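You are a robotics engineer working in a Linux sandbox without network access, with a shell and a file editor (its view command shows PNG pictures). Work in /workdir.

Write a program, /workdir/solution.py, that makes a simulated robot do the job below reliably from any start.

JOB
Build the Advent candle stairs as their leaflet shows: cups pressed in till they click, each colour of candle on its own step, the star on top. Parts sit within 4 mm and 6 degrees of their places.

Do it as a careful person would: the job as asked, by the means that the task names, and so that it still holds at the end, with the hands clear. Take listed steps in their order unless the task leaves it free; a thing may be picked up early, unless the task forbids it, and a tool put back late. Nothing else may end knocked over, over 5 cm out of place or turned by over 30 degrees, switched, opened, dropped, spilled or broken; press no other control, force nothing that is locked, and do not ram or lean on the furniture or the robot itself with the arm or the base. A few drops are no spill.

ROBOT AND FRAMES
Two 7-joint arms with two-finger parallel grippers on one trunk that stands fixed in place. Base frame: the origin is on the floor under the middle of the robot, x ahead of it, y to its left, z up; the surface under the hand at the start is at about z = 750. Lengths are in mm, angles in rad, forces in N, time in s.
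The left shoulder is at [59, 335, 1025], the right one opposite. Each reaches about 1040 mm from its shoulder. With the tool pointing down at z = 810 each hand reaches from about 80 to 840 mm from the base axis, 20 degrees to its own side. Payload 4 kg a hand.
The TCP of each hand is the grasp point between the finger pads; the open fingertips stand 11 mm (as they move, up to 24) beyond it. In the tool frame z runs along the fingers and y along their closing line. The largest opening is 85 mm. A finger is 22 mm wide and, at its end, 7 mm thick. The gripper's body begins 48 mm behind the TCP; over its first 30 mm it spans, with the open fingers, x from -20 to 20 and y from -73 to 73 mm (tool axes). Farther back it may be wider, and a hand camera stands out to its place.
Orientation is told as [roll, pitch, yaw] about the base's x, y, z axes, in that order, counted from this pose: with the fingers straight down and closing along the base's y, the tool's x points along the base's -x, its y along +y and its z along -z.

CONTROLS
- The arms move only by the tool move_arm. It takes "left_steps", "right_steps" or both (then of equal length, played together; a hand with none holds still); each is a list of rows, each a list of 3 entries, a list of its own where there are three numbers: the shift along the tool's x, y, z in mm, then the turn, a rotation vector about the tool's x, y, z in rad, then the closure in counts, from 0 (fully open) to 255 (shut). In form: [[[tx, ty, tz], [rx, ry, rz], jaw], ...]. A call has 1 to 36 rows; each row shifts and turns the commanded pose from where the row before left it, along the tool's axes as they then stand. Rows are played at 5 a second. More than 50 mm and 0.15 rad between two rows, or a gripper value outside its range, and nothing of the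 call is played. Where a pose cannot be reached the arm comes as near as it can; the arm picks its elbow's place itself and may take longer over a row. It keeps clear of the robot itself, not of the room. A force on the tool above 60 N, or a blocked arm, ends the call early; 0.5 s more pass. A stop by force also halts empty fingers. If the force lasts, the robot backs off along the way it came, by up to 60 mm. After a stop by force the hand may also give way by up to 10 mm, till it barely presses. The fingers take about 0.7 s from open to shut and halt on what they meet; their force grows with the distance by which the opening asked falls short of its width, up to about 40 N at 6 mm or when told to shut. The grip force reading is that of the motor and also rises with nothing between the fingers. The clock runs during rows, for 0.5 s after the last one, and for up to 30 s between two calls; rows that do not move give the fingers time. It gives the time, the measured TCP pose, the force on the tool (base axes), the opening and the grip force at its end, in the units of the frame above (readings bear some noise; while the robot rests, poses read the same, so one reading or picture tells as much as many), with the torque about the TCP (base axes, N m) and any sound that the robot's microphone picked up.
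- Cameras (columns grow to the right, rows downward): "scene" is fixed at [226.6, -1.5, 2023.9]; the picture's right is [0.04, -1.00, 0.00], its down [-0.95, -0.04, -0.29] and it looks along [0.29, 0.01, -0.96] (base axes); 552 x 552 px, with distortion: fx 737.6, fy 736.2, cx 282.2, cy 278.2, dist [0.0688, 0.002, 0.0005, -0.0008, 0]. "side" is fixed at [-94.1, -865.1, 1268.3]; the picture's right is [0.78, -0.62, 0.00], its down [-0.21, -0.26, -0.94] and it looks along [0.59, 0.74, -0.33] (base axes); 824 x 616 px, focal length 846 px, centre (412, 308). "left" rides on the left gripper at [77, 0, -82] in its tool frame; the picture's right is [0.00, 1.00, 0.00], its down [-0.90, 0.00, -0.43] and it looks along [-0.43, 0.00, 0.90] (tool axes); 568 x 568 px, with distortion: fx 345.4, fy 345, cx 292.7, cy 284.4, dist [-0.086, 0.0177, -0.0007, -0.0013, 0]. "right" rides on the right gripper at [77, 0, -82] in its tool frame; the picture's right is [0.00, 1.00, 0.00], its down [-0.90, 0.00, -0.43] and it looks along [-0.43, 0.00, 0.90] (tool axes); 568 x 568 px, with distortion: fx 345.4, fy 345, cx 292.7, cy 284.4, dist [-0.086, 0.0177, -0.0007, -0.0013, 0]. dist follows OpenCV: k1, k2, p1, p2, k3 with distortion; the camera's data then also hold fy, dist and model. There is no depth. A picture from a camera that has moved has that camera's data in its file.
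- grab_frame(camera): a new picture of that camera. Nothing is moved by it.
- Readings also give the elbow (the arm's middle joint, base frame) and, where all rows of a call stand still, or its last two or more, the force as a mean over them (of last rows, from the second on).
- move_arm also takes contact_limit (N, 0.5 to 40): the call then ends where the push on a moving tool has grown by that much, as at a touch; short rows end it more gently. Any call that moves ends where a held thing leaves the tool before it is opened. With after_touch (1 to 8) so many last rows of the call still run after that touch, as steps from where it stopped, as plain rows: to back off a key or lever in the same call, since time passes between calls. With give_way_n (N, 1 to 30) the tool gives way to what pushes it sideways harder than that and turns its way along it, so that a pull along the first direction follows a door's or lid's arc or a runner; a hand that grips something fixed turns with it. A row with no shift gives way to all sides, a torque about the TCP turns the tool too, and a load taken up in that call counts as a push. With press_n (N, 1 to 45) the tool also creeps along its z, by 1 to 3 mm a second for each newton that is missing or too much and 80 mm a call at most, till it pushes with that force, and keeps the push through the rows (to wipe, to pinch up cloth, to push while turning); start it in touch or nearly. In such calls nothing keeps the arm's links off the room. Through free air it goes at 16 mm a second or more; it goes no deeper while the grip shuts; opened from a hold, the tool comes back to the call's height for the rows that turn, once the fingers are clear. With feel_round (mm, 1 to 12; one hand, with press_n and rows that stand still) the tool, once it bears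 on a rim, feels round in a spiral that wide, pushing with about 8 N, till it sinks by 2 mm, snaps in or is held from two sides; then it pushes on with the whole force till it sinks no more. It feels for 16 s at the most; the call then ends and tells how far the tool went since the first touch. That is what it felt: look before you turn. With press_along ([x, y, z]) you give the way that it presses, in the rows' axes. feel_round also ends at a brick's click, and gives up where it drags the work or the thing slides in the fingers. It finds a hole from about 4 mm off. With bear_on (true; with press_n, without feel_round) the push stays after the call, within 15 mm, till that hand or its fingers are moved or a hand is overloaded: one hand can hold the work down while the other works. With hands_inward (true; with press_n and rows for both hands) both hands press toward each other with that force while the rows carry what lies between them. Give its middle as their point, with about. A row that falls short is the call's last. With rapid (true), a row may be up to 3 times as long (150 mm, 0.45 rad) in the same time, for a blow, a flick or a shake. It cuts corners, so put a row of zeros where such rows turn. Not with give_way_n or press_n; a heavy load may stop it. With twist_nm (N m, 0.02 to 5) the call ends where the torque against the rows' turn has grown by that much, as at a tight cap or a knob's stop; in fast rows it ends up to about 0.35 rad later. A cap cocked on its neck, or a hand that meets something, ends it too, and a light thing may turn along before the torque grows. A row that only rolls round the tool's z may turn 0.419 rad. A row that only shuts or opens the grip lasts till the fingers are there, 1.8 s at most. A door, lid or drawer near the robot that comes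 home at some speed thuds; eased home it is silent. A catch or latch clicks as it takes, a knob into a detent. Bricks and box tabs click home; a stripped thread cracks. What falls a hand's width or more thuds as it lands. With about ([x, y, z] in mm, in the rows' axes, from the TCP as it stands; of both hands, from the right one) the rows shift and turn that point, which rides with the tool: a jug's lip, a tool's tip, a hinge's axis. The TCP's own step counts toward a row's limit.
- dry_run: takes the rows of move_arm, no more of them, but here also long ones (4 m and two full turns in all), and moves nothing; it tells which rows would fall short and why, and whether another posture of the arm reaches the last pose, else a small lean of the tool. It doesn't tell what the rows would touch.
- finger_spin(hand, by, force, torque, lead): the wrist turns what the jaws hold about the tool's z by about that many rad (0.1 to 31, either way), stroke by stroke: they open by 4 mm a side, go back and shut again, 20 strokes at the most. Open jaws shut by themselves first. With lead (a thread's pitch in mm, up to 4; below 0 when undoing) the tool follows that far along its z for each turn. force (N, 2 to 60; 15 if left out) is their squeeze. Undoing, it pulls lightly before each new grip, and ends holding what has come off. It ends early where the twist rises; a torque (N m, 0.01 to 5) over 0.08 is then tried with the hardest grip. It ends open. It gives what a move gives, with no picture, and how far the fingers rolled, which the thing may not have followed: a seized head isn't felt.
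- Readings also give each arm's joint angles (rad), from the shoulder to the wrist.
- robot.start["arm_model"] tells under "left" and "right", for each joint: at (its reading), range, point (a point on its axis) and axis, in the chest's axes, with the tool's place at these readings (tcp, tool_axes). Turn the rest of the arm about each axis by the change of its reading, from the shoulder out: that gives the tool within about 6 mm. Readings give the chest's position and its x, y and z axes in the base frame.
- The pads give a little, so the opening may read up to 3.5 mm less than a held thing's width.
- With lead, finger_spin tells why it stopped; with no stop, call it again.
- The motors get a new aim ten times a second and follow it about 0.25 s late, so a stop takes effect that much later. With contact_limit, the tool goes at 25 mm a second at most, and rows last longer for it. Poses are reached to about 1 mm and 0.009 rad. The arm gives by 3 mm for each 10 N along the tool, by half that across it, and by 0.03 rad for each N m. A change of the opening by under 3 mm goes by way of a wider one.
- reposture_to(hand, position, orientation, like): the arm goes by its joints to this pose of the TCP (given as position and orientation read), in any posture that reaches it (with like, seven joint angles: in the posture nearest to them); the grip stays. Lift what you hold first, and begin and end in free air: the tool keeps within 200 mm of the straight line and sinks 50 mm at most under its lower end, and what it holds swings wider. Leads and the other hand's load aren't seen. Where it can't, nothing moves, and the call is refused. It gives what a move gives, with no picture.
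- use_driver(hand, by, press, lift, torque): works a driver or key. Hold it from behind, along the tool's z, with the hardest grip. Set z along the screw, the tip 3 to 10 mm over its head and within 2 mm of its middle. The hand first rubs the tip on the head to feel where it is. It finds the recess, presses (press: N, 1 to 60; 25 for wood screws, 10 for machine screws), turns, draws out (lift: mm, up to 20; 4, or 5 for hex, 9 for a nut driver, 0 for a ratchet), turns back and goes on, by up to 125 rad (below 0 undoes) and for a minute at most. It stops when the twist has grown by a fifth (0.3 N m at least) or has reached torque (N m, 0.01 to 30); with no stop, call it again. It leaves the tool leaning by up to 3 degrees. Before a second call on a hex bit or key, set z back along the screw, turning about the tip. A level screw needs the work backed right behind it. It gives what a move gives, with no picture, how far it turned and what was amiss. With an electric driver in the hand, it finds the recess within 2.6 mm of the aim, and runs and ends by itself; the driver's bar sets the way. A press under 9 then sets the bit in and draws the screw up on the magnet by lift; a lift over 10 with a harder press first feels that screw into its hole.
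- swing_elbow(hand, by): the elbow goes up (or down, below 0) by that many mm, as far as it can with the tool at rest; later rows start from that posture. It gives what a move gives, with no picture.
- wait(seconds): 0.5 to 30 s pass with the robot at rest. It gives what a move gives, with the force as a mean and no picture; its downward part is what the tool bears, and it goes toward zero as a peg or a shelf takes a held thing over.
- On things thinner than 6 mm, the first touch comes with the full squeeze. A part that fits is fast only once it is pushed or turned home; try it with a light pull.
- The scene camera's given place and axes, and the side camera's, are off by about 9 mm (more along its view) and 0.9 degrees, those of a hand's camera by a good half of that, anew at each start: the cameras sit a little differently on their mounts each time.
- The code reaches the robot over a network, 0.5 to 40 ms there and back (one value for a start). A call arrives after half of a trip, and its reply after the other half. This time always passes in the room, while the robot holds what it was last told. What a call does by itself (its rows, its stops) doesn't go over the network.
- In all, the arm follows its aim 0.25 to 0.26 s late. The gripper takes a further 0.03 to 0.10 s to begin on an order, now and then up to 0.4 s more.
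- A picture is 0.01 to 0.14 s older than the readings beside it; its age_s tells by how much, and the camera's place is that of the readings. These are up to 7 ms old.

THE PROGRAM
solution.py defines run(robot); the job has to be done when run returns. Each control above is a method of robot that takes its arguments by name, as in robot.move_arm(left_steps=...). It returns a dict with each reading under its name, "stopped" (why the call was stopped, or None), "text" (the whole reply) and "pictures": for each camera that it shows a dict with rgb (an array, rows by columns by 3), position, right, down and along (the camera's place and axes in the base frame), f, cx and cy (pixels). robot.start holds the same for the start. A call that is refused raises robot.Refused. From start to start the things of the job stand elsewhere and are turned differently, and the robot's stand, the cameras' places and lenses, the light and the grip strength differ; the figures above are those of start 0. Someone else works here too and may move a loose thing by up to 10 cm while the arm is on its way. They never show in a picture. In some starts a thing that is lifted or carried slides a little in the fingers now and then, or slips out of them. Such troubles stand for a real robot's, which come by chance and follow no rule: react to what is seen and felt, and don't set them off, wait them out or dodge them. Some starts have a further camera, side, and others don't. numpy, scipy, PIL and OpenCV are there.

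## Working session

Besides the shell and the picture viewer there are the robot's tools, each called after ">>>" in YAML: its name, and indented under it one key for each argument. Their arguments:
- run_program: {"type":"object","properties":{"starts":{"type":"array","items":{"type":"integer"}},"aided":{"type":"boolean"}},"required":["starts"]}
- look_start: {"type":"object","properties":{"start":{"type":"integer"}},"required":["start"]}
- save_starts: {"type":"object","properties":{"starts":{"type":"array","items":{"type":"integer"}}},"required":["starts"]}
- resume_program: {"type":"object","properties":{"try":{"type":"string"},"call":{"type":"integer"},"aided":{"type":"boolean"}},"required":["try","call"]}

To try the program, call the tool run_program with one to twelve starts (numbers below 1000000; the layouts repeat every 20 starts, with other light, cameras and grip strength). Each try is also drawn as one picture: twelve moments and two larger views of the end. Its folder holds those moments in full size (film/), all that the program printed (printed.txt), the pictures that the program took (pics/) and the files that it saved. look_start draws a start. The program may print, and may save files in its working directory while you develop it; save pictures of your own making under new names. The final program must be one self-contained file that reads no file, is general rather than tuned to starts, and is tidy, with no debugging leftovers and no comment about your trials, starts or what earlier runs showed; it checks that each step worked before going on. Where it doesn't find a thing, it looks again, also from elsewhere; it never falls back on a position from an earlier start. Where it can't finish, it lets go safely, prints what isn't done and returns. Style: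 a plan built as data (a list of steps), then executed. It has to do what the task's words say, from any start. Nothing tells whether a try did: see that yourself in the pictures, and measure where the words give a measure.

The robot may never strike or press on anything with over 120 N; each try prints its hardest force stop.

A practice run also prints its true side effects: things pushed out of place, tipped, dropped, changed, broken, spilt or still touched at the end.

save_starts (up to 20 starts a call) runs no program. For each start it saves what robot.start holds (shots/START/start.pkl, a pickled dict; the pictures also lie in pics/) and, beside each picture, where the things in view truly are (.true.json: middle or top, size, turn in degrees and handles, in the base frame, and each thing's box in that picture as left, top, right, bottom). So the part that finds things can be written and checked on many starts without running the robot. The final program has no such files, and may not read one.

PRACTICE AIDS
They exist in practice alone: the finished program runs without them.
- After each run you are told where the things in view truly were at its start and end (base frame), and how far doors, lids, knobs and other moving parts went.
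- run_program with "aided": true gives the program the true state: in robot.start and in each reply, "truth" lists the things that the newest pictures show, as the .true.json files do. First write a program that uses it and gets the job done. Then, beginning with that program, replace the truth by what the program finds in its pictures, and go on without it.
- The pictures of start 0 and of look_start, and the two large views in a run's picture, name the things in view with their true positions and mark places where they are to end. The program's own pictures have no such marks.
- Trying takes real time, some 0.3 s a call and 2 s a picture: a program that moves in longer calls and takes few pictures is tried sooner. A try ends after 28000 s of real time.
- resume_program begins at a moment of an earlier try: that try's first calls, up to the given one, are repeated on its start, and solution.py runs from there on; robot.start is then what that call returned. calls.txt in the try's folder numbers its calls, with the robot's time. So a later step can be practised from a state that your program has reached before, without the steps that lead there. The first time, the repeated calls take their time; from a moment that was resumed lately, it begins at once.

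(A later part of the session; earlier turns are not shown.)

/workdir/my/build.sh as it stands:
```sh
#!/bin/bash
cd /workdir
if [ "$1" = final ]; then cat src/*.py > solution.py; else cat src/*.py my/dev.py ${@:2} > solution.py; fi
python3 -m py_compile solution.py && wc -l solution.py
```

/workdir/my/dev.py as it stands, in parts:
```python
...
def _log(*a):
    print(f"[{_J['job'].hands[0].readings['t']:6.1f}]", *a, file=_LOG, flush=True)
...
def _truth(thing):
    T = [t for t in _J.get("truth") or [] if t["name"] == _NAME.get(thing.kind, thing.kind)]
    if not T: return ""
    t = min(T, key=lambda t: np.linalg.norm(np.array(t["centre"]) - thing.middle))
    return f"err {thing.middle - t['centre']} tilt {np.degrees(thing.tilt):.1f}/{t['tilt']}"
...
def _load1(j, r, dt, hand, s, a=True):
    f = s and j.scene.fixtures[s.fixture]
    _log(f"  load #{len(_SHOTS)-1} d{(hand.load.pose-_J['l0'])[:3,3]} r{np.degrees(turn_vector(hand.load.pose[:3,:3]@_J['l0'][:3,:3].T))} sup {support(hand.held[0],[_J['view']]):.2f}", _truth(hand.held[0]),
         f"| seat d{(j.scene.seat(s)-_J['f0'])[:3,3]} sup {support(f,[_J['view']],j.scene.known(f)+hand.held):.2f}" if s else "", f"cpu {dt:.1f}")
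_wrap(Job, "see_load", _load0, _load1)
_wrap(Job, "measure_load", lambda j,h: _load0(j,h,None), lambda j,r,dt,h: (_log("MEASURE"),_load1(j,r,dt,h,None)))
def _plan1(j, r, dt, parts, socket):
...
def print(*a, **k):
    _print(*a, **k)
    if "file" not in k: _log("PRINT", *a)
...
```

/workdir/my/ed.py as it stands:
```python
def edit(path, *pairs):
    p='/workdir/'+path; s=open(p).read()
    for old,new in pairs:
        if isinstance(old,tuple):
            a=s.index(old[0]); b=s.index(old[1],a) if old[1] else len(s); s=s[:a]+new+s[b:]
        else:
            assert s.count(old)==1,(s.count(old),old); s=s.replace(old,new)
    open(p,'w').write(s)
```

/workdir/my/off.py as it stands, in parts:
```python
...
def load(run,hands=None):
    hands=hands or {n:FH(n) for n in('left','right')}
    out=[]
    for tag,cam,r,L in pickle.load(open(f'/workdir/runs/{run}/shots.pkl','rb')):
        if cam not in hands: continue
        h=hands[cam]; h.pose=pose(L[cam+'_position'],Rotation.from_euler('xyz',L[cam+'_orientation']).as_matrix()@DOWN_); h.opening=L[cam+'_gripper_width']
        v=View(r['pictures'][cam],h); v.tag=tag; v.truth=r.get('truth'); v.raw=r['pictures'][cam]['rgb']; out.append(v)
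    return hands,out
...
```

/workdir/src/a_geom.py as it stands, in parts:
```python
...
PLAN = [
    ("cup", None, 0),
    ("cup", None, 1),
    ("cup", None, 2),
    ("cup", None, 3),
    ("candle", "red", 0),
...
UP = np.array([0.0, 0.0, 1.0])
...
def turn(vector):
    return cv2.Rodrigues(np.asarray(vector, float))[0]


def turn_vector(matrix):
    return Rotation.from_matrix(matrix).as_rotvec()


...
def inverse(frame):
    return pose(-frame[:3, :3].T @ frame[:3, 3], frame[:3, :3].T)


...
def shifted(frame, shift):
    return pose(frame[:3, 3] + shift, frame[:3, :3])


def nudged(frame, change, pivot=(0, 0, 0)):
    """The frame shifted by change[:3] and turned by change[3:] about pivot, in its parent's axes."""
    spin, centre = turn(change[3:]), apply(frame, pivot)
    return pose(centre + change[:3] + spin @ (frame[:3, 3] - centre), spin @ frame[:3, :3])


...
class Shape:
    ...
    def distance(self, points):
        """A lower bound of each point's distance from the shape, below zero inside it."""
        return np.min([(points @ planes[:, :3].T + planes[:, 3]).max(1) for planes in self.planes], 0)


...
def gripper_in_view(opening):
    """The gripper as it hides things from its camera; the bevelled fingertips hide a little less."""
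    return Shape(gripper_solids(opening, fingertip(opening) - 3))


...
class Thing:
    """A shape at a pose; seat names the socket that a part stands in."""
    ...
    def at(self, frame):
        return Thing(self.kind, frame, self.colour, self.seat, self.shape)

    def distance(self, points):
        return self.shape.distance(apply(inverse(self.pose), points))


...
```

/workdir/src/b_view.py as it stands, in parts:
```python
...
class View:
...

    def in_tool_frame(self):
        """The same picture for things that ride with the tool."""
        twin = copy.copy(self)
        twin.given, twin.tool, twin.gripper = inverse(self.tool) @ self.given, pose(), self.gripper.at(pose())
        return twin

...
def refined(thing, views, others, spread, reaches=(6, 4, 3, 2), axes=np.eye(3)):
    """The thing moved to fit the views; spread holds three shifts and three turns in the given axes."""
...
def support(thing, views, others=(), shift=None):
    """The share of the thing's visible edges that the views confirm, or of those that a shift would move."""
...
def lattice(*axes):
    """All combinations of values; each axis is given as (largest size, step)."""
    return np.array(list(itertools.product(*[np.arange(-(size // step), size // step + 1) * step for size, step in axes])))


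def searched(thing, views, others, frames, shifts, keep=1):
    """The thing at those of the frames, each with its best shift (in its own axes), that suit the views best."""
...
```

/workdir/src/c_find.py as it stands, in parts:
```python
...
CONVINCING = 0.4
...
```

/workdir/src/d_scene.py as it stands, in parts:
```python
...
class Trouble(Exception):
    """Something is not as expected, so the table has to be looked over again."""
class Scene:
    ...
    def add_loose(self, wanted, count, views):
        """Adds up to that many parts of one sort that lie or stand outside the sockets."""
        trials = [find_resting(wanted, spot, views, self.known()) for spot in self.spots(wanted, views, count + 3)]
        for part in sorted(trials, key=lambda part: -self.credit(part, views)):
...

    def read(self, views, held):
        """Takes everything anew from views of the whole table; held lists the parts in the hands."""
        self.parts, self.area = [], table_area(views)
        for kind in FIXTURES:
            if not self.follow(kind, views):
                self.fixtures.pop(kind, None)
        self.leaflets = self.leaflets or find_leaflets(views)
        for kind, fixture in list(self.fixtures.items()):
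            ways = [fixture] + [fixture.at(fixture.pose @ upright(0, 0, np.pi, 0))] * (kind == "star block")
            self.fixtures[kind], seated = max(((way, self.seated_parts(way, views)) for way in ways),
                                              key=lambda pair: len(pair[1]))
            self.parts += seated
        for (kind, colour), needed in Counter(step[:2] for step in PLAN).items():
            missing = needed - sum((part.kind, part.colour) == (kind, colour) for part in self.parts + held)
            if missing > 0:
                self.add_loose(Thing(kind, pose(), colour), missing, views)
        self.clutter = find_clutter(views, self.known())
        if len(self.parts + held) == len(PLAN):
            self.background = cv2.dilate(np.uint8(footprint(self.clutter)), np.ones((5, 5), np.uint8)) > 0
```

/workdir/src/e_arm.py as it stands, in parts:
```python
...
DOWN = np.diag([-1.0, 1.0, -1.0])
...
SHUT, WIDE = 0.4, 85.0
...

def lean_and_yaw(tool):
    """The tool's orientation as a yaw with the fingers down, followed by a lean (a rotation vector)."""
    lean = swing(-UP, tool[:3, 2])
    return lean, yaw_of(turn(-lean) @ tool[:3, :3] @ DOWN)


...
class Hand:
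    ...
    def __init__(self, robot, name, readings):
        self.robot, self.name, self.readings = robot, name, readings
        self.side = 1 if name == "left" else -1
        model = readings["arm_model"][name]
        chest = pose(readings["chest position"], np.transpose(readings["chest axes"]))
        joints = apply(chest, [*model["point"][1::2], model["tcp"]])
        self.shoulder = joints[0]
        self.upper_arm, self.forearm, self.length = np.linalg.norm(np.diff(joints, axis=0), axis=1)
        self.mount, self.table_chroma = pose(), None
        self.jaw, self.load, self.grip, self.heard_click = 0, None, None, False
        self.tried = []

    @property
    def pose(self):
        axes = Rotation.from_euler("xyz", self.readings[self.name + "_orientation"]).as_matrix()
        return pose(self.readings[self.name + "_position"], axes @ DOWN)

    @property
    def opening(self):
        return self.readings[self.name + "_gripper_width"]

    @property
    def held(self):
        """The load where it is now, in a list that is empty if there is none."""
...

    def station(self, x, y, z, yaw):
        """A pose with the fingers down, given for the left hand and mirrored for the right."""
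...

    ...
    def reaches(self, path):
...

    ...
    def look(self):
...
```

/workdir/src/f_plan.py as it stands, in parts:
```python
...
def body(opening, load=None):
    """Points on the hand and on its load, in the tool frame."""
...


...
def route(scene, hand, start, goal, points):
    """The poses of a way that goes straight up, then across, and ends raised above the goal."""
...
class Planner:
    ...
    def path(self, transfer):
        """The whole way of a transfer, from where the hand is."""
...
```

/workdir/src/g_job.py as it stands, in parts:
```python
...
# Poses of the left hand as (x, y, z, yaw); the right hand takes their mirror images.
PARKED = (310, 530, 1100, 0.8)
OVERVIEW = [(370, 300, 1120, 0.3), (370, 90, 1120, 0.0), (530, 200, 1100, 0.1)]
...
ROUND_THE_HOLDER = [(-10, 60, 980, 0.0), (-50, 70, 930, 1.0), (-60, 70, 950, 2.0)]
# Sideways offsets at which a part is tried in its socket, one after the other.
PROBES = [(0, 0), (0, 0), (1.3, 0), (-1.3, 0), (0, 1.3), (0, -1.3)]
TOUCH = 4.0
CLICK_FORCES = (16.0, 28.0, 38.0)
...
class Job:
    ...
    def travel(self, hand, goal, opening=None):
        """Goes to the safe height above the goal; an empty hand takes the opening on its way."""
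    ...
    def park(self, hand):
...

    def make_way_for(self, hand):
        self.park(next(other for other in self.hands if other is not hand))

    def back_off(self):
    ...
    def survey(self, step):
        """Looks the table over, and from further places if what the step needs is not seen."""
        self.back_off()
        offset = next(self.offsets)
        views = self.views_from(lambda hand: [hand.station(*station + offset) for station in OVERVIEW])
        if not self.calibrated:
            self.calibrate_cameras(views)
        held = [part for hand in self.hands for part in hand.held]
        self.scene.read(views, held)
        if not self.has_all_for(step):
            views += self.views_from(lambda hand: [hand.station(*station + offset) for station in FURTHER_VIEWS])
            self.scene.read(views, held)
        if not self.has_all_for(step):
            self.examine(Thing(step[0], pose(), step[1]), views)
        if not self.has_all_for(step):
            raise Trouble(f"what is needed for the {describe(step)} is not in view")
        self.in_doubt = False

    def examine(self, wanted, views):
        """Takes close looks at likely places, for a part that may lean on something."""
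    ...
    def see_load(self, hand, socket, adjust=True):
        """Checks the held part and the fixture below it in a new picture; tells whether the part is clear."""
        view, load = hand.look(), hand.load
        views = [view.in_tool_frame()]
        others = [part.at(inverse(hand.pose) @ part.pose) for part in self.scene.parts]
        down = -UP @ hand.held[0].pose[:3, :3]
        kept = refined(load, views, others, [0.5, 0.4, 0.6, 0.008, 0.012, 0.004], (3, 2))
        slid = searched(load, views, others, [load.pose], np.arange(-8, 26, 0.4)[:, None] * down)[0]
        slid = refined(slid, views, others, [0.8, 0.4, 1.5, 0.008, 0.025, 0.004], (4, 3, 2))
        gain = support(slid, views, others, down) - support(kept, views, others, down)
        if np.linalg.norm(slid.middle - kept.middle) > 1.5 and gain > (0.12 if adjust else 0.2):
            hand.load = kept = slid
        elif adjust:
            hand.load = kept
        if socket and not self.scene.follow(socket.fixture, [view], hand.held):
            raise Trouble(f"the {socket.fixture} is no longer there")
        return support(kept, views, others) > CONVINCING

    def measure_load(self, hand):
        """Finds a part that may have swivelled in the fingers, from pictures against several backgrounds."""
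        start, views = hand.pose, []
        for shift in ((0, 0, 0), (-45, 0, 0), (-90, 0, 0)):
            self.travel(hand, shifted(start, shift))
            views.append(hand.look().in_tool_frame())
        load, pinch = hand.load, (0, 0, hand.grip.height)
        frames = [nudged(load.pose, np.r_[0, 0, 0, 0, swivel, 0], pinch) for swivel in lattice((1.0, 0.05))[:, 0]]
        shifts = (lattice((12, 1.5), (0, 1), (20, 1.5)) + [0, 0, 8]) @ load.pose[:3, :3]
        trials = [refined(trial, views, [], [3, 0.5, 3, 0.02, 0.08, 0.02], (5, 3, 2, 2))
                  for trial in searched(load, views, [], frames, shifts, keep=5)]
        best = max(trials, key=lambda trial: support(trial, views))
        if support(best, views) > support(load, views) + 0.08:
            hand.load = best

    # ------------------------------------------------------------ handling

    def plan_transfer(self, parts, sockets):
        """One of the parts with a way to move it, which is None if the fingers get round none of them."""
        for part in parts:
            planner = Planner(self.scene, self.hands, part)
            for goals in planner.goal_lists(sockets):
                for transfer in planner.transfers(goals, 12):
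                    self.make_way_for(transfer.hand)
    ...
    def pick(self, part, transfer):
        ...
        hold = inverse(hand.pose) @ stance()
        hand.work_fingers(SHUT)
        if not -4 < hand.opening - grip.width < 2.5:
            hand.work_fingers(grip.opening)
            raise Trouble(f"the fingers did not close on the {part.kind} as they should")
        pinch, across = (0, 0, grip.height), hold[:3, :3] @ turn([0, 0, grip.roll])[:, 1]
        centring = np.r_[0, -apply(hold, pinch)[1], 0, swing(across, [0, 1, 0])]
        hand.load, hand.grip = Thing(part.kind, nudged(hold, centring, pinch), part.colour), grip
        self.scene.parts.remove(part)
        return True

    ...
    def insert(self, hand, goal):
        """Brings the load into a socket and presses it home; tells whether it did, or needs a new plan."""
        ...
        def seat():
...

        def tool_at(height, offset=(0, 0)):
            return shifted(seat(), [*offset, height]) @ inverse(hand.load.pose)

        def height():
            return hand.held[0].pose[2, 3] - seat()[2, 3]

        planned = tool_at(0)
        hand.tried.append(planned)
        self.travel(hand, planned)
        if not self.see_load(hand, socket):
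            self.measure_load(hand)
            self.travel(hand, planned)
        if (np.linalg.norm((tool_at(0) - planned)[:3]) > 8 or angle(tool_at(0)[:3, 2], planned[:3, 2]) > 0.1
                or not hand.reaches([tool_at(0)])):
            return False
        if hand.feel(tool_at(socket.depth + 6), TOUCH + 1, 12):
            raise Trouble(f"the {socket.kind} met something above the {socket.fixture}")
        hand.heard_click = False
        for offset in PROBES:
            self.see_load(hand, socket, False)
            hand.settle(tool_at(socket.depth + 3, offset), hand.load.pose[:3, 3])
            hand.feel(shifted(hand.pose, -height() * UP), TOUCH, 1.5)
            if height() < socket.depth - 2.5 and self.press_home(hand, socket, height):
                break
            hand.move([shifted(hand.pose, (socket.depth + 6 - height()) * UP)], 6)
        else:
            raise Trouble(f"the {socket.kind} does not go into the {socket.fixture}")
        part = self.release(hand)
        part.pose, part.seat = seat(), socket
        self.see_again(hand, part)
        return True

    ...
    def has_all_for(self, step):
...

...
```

```bash
cd /workdir; grep -n "at its end" -B6 -A2 runs/010_start44/log.txt | cut -c1-260 | head -30; grep -c "at its end" runs/010_*/log.txt; python3 - <<'E'
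import pickle,numpy as np
st=pickle.load(open('shots/4/start.pkl','rb'))
print(st['arm_model']['left']['range'],st['arm_model']['right']['range'])
for run in ('010_start44','010_start41'):
  S=pickle.load(open(f'runs/{run}/shots.pkl','rb'))
  last=None
  for i,(tag,cam,r,L) in enumerate(S):
    o='left' if cam=='right' else 'right'
    q=tuple(np.round(L[o+'_joint angles'],1).tolist())
    if (o,q)!=last: print(run,i,o,np.round(L[o+'_position']),q)
    last=(o,q)
E
```

```text
70-[ 390.0]    settle [-0.24  0.15  0.19]
71-[ 391.7]    feel 4.0 stop=True left [ 0.2   0.4  -9.31] F[-1.3, 1.2, -1.7] w26.0 bottom [501.73 -46.17 807.31]
72-[ 391.7]    move_arm ['heard: snap']
73-[ 395.1]    feel 16.0 stop=True left [  0.2    0.1  -16.81] F[-0.8, 0.2, 0.1] w26.0 bottom [501.69 -45.78 798.06]
74-[ 396.6]    fingers 36 36.3 0.1
75-[ 398.8]   again #39 cup d[-0.12  0.08  0.04] ev 0.62 err [-0.34  0.41  0.04] tilt 0.3/0 cpu 1.0
76:[ 398.8]    move_arm ['right hand out of reach, approached as far as the arm can: row 33 (row 33: joint 1, 7 at its end (1 is at the shoulder); short by 7.0 mm and 0.052 rad']
77-[ 416.8] PLAN red at [350.23 185.87 807.73] tilt 0 -> ('holder', 'candle', 0) left cost 6.6 w20/36 h70 lean -7 yaw 0.51->0.30 cpu 8.7
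78-[ 420.4]   again #40 candle d[-0.46  0.37 -0.01] ev 0.62 err [-0.04  0.08 -0.28] tilt 0.5/0 cpu 0.6
--
85-[ 438.4]   load #43 d[0. 0. 0.] r[0. 0. 0.] sup 0.57 err [ 0.73  0.34 -0.28] tilt 0.3/1 | seat d[-0.01  0.2   0.  ] sup 0.74 cpu 0.8
86-[ 440.2]    settle [ 0.03  0.6  -0.01]
87-[ 442.4]    feel 4.0 stop=True left [ -1.3   -0.3  -16.81] F[-0.5, 0.0, -0.6] w19.6 bottom [570.3   81.91 794.82]
88-[ 446.2]    feel 8.0 stop=True left [  0.5   -0.5  -10.72] F[0.4, 0.3, 0.5] w19.6 bottom [570.17  81.98 778.31]
89-[ 447.7]    fingers 30 30.2 0.0
90-[ 450.0]   again #44 candle d[ 0.42  0.1  -0.03] ev 0.59 err [ 0.28  0.42 -0.04] tilt 0.7/0 cpu 0.8
91:[ 450.0]    move_arm ['left hand out of reach, approached as far as the arm can: row 14 (row 14: joint 1, 7 at its end (1 is at the shoulder); short by 29.0 mm and 0.017 rad']
92-[ 467.3] PRINT yellow candle on step 2: the left hand did not get where it was sent
93:[ 468.1]   dry: left hand would fall short: row 2 (row 2: joint 1, 7 at its end (1 is at the shoulder); short by 20.0 mm and 0.017 rad; another posture of the arm reaches the last pose)
94:[ 475.0]   dry: right hand would fall short: row 2 (row 2: joint 1, 7 at its end (1 is at the shoulder); short by 7.0 mm and 0.052 rad; another posture of the arm reaches the last pose)
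95-[ 504.6] READ 6 views to #50 cpu 31.4 leaflets 3 {'holder': ([524.0, -3.0], 0.72), 'star block': ([554.0, -294.0], 0.79), 'candle block': ([350.0, 186.0], 0.75), 'cup block': ([360.0, -30.0], 0.7)}
96-[ 504.6]      cup ('holder', 0) t0 0.51; cup ('holder', 1) t0 0.47; cup ('holder', 2) t0 0.48; cup ('holder', 3) t0 0.54; red ('holder', 0) t1 0.70; yellow ('star block', 0) t0 0.76; star ('star block', 0) t0 0.66; green ('candle block', 0) t0 0.64; blue ('
runs/010_start40/log.txt:2
runs/010_start41/log.txt:1
runs/010_start42/log.txt:0
runs/010_start43/log.txt:1
runs/010_start44/log.txt:4
runs/010_start45/log.txt:0
runs/010_start46/log.txt:0
runs/010_start48/log.txt:0
runs/010_start50/log.txt:0
runs/010_start54/log.txt:0
[[-3.05433, 3.05433], [-2.19911, 2.19911], [-3.05433, 3.05433], [0.03491, 2.53073], [-3.05433, 3.05433], [-2.04204, 2.04204], [-3.05433, 3.05433]] [[-3.05433, 3.05433], [-2.19911, 2.19911], [-3.05433, 3.05433], [0.03491, 2.53073], [-3.05433, 3.05433], [-2.04204, 2.04204], [-3.05433, 3.05433]]
010_start44 0 right [ 310. -530. 1100.] (-1.4, 0.1, -0.7, 1.6, 0.0, 1.5, 3.0)
010_start44 3 left [ 310.  530. 1100.] (-1.4, 0.1, -0.8, 1.6, 0.0, 1.5, 3.0)
010_start44 6 right [ 314. -528. 1099.] (-1.6, 0.1, -0.9, 1.6, 0.1, 1.4, 2.9)
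010_start44 9 left [ 307.  529. 1095.] (-1.8, 0.1, -1.3, 1.7, 0.1, 1.4, 2.9)
010_start44 12 right [ 309. -528. 1100.] (-1.9, 0.3, -1.5, 1.6, 0.3, 1.5, 2.7)
010_start44 14 right [ 310. -530. 1100.] (-1.3, 0.0, -0.6, 1.6, 0.0, 1.5, 3.0)
010_start44 17 left [ 309.  530. 1100.] (-1.6, 0.1, -0.9, 1.6, 0.0, 1.5, 3.0)
010_start44 20 right [ 309. -529. 1101.] (-1.4, 0.0, -0.8, 1.6, 0.0, 1.5, 3.0)
010_start44 25 left [ 308.  528. 1101.] (-1.9, 0.1, -1.3, 1.6, 0.1, 1.5, 2.9)
010_start44 40 right [ 311. -524. 1097.] (-3.1, -0.0, -2.3, 1.7, -0.0, 1.4, 3.1)
010_start44 45 right [ 310. -530. 1100.] (-1.3, 0.0, -0.6, 1.7, 0.0, 1.5, 3.0)
010_start44 48 left [ 310.  531. 1096.] (-1.1, 0.0, -0.5, 1.7, 0.0, 1.4, 3.0)
010_start44 57 right [ 309. -532. 1099.] (-1.9, 0.3, -1.6, 1.6, 0.3, 1.5, 2.7)
010_start44 67 left [ 311.  531. 1100.] (-1.7, 0.8, -2.0, 1.6, 0.7, 1.8, 2.1)
010_start44 69 right [ 310. -530. 1100.] (-1.3, 0.0, -0.7, 1.6, 0.0, 1.5, 3.0)
010_start44 72 left [ 309.  533. 1101.] (-1.4, 0.1, -0.8, 1.6, 0.0, 1.5, 3.0)
010_start44 88 right [ 310. -530. 1100.] (-1.4, 0.0, -0.7, 1.6, 0.0, 1.5, 3.0)
010_start44 90 right [ 310. -530. 1100.] (-1.4, 0.1, -0.7, 1.6, 0.0, 1.5, 3.0)
010_start44 91 left [ 308.  532. 1101.] (-1.4, 0.1, -0.8, 1.6, 0.0, 1.5, 3.0)
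010_start44 101 right [ 310. -530. 1100.] (-1.3, 0.0, -0.7, 1.6, 0.0, 1.5, 3.0)
010_start44 104 left [ 311.  531. 1100.] (-1.1, 0.0, -0.4, 1.7, 0.0, 1.5, 3.0)
010_start44 114 right [ 310. -530. 1100.] (-1.1, 0.0, -0.5, 1.7, 0.0, 1.5, 3.0)
010_start44 117 left [ 306.  530. 1104.] (-1.2, 0.0, -0.6, 1.6, 0.0, 1.5, 3.0)
010_start44 123 right [ 310. -530. 1100.] (-1.4, 0.0, -0.7, 1.6, 0.0, 1.5, 3.0)
010_start44 126 left [ 310.  528. 1099.] (-1.4, 0.0, -0.7, 1.7, 0.0, 1.4, 3.0)
010_start41 0 right [ 310. -530. 1100.] (-1.1, 0.0, -0.5, 1.7, 0.0, 1.5, 3.0)
010_start41 3 left [ 312.  530. 1102.] (-1.3, 0.1, -0.6, 1.6, 0.0, 1.5, 3.0)
010_start41 6 right [ 309. -529. 1102.] (-1.3, 0.0, -0.6, 1.6, 0.0, 1.5, 3.0)
010_start41 9 left [ 308.  531. 1098.] (-1.9, 0.2, -1.4, 1.6, 0.2, 1.5, 2.8)
010_start41 22 right [ 312. -532. 1100.] (-0.9, 0.0, -0.2, 1.7, 0.0, 1.5, 3.0)
010_start41 34 right [ 310. -530. 1100.] (-1.2, 0.0, -0.5, 1.7, 0.0, 1.5, 3.0)
010_start41 37 left [ 308.  530. 1101.] (-1.4, 0.0, -0.8, 1.6, 0.0, 1.5, 3.0)
010_start41 40 right [ 311. -531. 1100.] (-1.4, 0.1, -0.8, 1.6, 0.0, 1.5, 3.0)
010_start41 45 left [ 309.  531. 1098.] (-1.8, 0.6, -1.9, 1.6, 0.6, 1.7, 2.2)
010_start41 50 right [ 307. -530. 1099.] (-0.9, 0.0, -0.2, 1.7, 0.0, 1.4, 3.0)
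010_start41 52 right [ 310. -530. 1100.] (-1.3, 0.0, -0.6, 1.7, 0.0, 1.5, 3.0)
010_start41 55 left [ 311.  528. 1102.] (-1.2, 0.0, -0.5, 1.6, 0.0, 1.5, 3.0)
010_start41 58 right [ 306. -531. 1100.] (-1.1, 0.0, -0.4, 1.7, 0.0, 1.4, 3.0)
010_start41 73 right [ 310. -530. 1100.] (-1.1, 0.0, -0.4, 1.7, 0.0, 1.5, 3.0)
010_start41 76 left [ 311.  531. 1102.] (-1.2, 0.0, -0.6, 1.6, 0.0, 1.5, 3.0)
```

```bash
cd /workdir; python3 - <<'E'
import cv2,numpy as np,glob
ims=[]
for s in range(20):
    f=f'shots/{s}/pics/000_scene.png'
    ims.append(cv2.resize(cv2.imread(f),(380,380),interpolation=cv2.INTER_AREA))
cv2.imwrite('my/t.png',np.vstack([np.hstack(ims[i:i+5]) for i in range(0,20,5)]))
E
```

```text
(no output)
```

View /workdir/my/t.png

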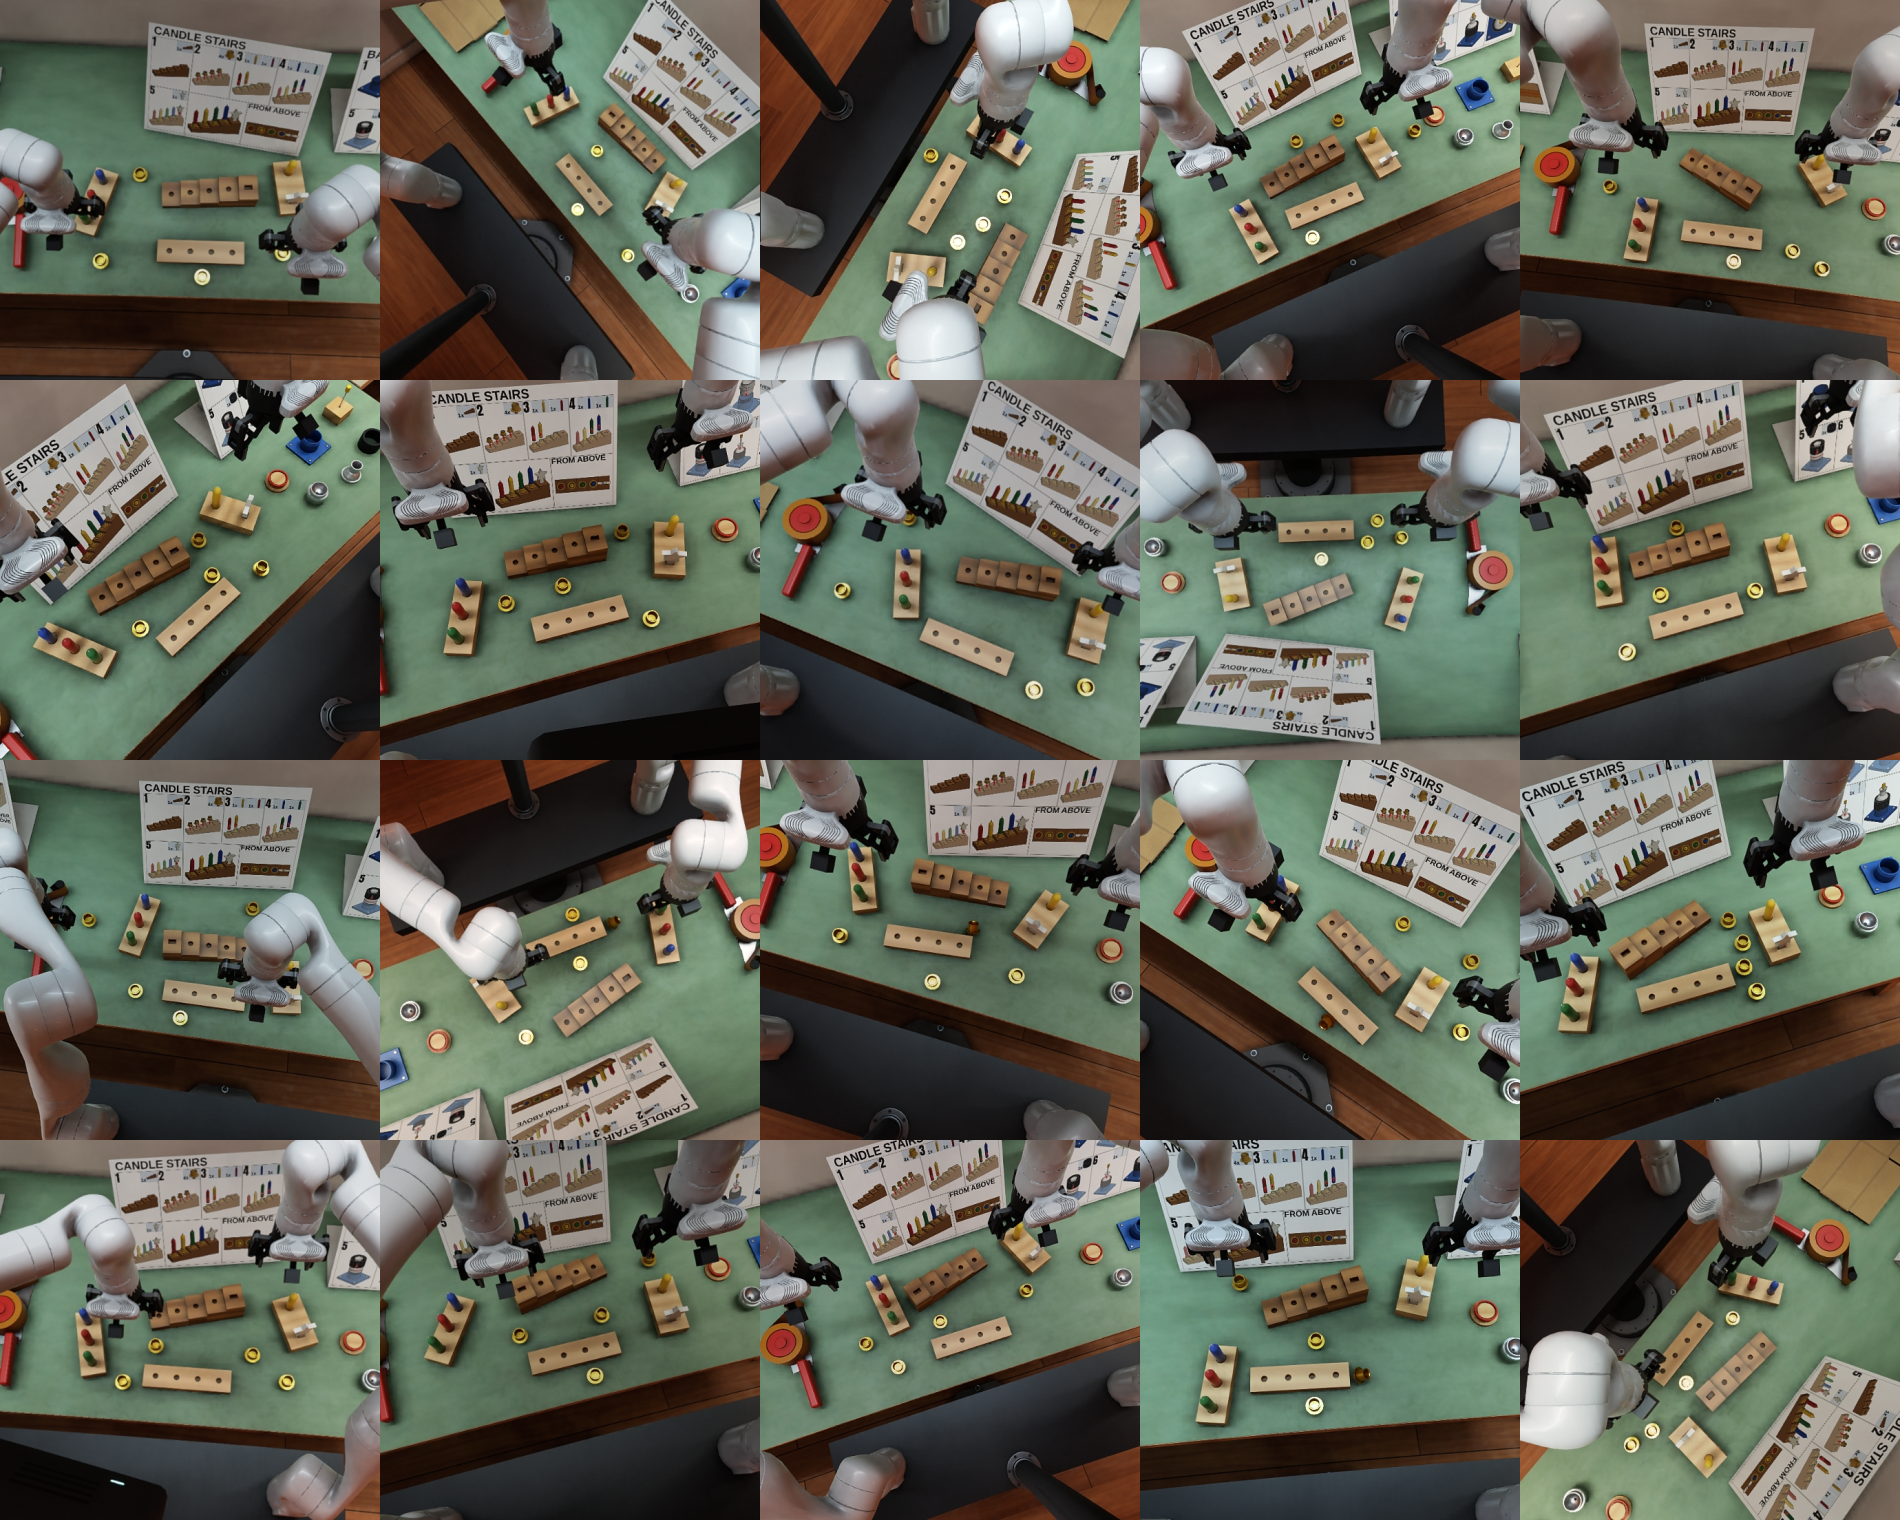

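```bash
cd /workdir; python3 - <<'E'
import sys; sys.path.insert(0,'my')
from ed import edit
edit('src/b_view.py',(("    def in_tool_frame(self):","    @property\n    def camera"),'''    def relative_to(self, frame):
        """The same picture for things that are posed in that frame."""
        twin = copy.copy(self)
        twin.given, twin.tool = inverse(frame) @ self.given, inverse(frame) @ self.tool
        twin.gripper = self.gripper.at(twin.tool)
        return twin

'''))
edit('src/e_arm.py',("""        self.jaw, self.load, self.grip, self.heard_click = 0, None, None, False
        self.tried = []
""","""        self.jaw, self.load, self.grip, self.tried = 0, None, None, []
        self.sure_of_load, self.heard_click = False, False
"""),
("""def lean_and_yaw(tool):""",'''def onlooker_pose(point, yaw):
    """A pose from which the hand's camera sees a point from the side, at a safe distance."""
    return pose(point, turn(yaw * UP) @ turn([0, -0.52, 0]) @ DOWN) @ pose((48, 0, -179))


def lean_and_yaw(tool):'''))
edit('src/g_job.py',("PARKED = (310, 530, 1100, 0.8)","PARKED = (360, 590, 1100, 1.4)\nSHOWING = (520, 0, 980, 1.45)"),
("""# Sideways offsets at which a part is tried in its socket, one after the other.
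PROBES = [(0, 0), (0, 0), (1.3, 0), (-1.3, 0), (0, 1.3), (0, -1.3)]
""","""# Offsets, across and along the fingers' closing line, at which a part is tried in its socket.
PROBES = [(0, 0), (0, 0), (2, 0), (-2, 0), (0, 1.5), (0, -1.5)]
"""),
("""    def make_way_for(self, hand):
        self.park(next(other for other in self.hands if other is not hand))
""","""    def other(self, hand):
        return next(other for other in self.hands if other is not hand)

    def make_way_for(self, hand):
        self.park(self.other(hand))
"""),
("views = [view.in_tool_frame()]","views = [view.relative_to(hand.pose)]"),
(("    def measure_load(self, hand):","    # ------------------------------------------------------------ handling"),'''    def measure_load(self, hand):
        """Shows the held part to the other hand's camera, to find out how it sits in the fingers."""
        onlooker, views = self.other(hand), []
        self.make_way_for(hand)
        self.travel(hand, hand.station(*SHOWING))
        for yaw in (-0.3, 0.1):
            goal = onlooker_pose(hand.held[0].middle, onlooker.side * yaw)
            if onlooker.reaches(route(self.scene, onlooker, onlooker.pose, goal, body(WIDE))):
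                self.travel(onlooker, goal, WIDE)
                views.append(onlooker.look().relative_to(hand.pose))
        self.park(onlooker)
        load, fingers = hand.load, [Thing("gripper", pose(), shape=gripper_in_view(round(hand.opening, 1)))]
        frames = [nudged(load.pose, np.r_[0, 0, 0, 0, swivel, 0], (0, 0, hand.grip.height))
                  for swivel in lattice((1.0, 0.05))[:, 0]]
        shifts = (lattice((15, 1.5), (0, 1), (20, 1.5)) + [0, 0, 8]) @ load.pose[:3, :3]
        trials = [refined(trial, views, fingers, [3, 0.2, 3, 0.003, 0.08, 0.003], (5, 3, 2, 2))
                  for trial in [load, *searched(load, views, fingers, frames, shifts, keep=5)]]
        best = max(trials, key=lambda trial: support(trial, views, fingers))
        if support(best, views, fingers) > CONVINCING:
            hand.load = best
        hand.sure_of_load = True

'''),
("""        self.scene.parts.remove(part)
""","""        hand.sure_of_load = part.kind != "star"
        self.scene.parts.remove(part)
"""),
("""            return shifted(seat(), [*offset, height]) @ inverse(hand.load.pose)
""","""            tool = seat() @ inverse(hand.load.pose)
            return shifted(tool, turn(lean_and_yaw(tool)[1] * UP) @ [*offset, height])
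"""),
("""        self.travel(hand, planned)
        if not self.see_load(hand, socket):
            self.measure_load(hand)
            self.travel(hand, planned)
""","""        if hand.sure_of_load:
            self.travel(hand, planned)
        if not (hand.sure_of_load and self.see_load(hand, socket)):
            self.measure_load(hand)
            self.travel(hand, planned)
            self.see_load(hand, socket, False)
"""),
("""        else:
            raise Trouble(f"the {socket.kind} does not go into""","""        else:
            hand.sure_of_load = False
            raise Trouble(f"the {socket.kind} does not go into"""))
edit('my/dev.py',('''lambda j,r,dt,h: (_log("MEASURE"),_load1(j,r,dt,h,None)))''','''lambda j,r,dt,h: _log(f"MEASURE #{len(_SHOTS)-1} d{(h.load.pose-_J['l0'])[:3,3]} r{np.degrees(turn_vector(h.load.pose[:3,:3]@_J['l0'][:3,:3].T))} sup {support(h.held[0],[_J['view']],[Thing('g',h.pose,shape=gripper_in_view(round(h.opening,1)))]):.2f}", _truth(h.held[0]), f"cpu {dt:.1f}"))'''))
E
my/build.sh dev
```

```text
1903 solution.py
```

```bash
cd /workdir; python3 - <<'E'
import sys; sys.path.insert(0,'my')
from ed import edit
edit('src/d_scene.py',(("        for (kind, colour), needed in Counter(","        self.clutter = find_clutter"),'''        for (kind, colour), count in self.missing(held).items():
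            self.add_loose(Thing(kind, pose(), colour), count, views)
'''),
("        if len(self.parts + held) == len(PLAN):","        if not self.missing(held):"),
("    def read(self, views, held):",'''    def missing(self, held):
        """How many parts of each (kind, colour) are neither known nor among the held ones."""
        return Counter(step[:2] for step in PLAN) - Counter((part.kind, part.colour) for part in self.parts + held)

    def read(self, views, held):'''))
edit('src/g_job.py',('''and from further places if what the step needs is not seen.''','''and from further places if a part is not seen.'''),
("""        if not self.has_all_for(step):
            views +=""","""        if self.scene.missing(held) or "holder" not in self.scene.fixtures:
            views +="""),
("""        if not self.has_all_for(step):
            self.examine(Thing(step[0], pose(), step[1]), views)
""","""        for kind, colour in self.scene.missing(held).elements():
            self.examine(Thing(kind, pose(), colour), views)
"""))
E
my/build.sh dev
```

```text
1905 solution.py
```

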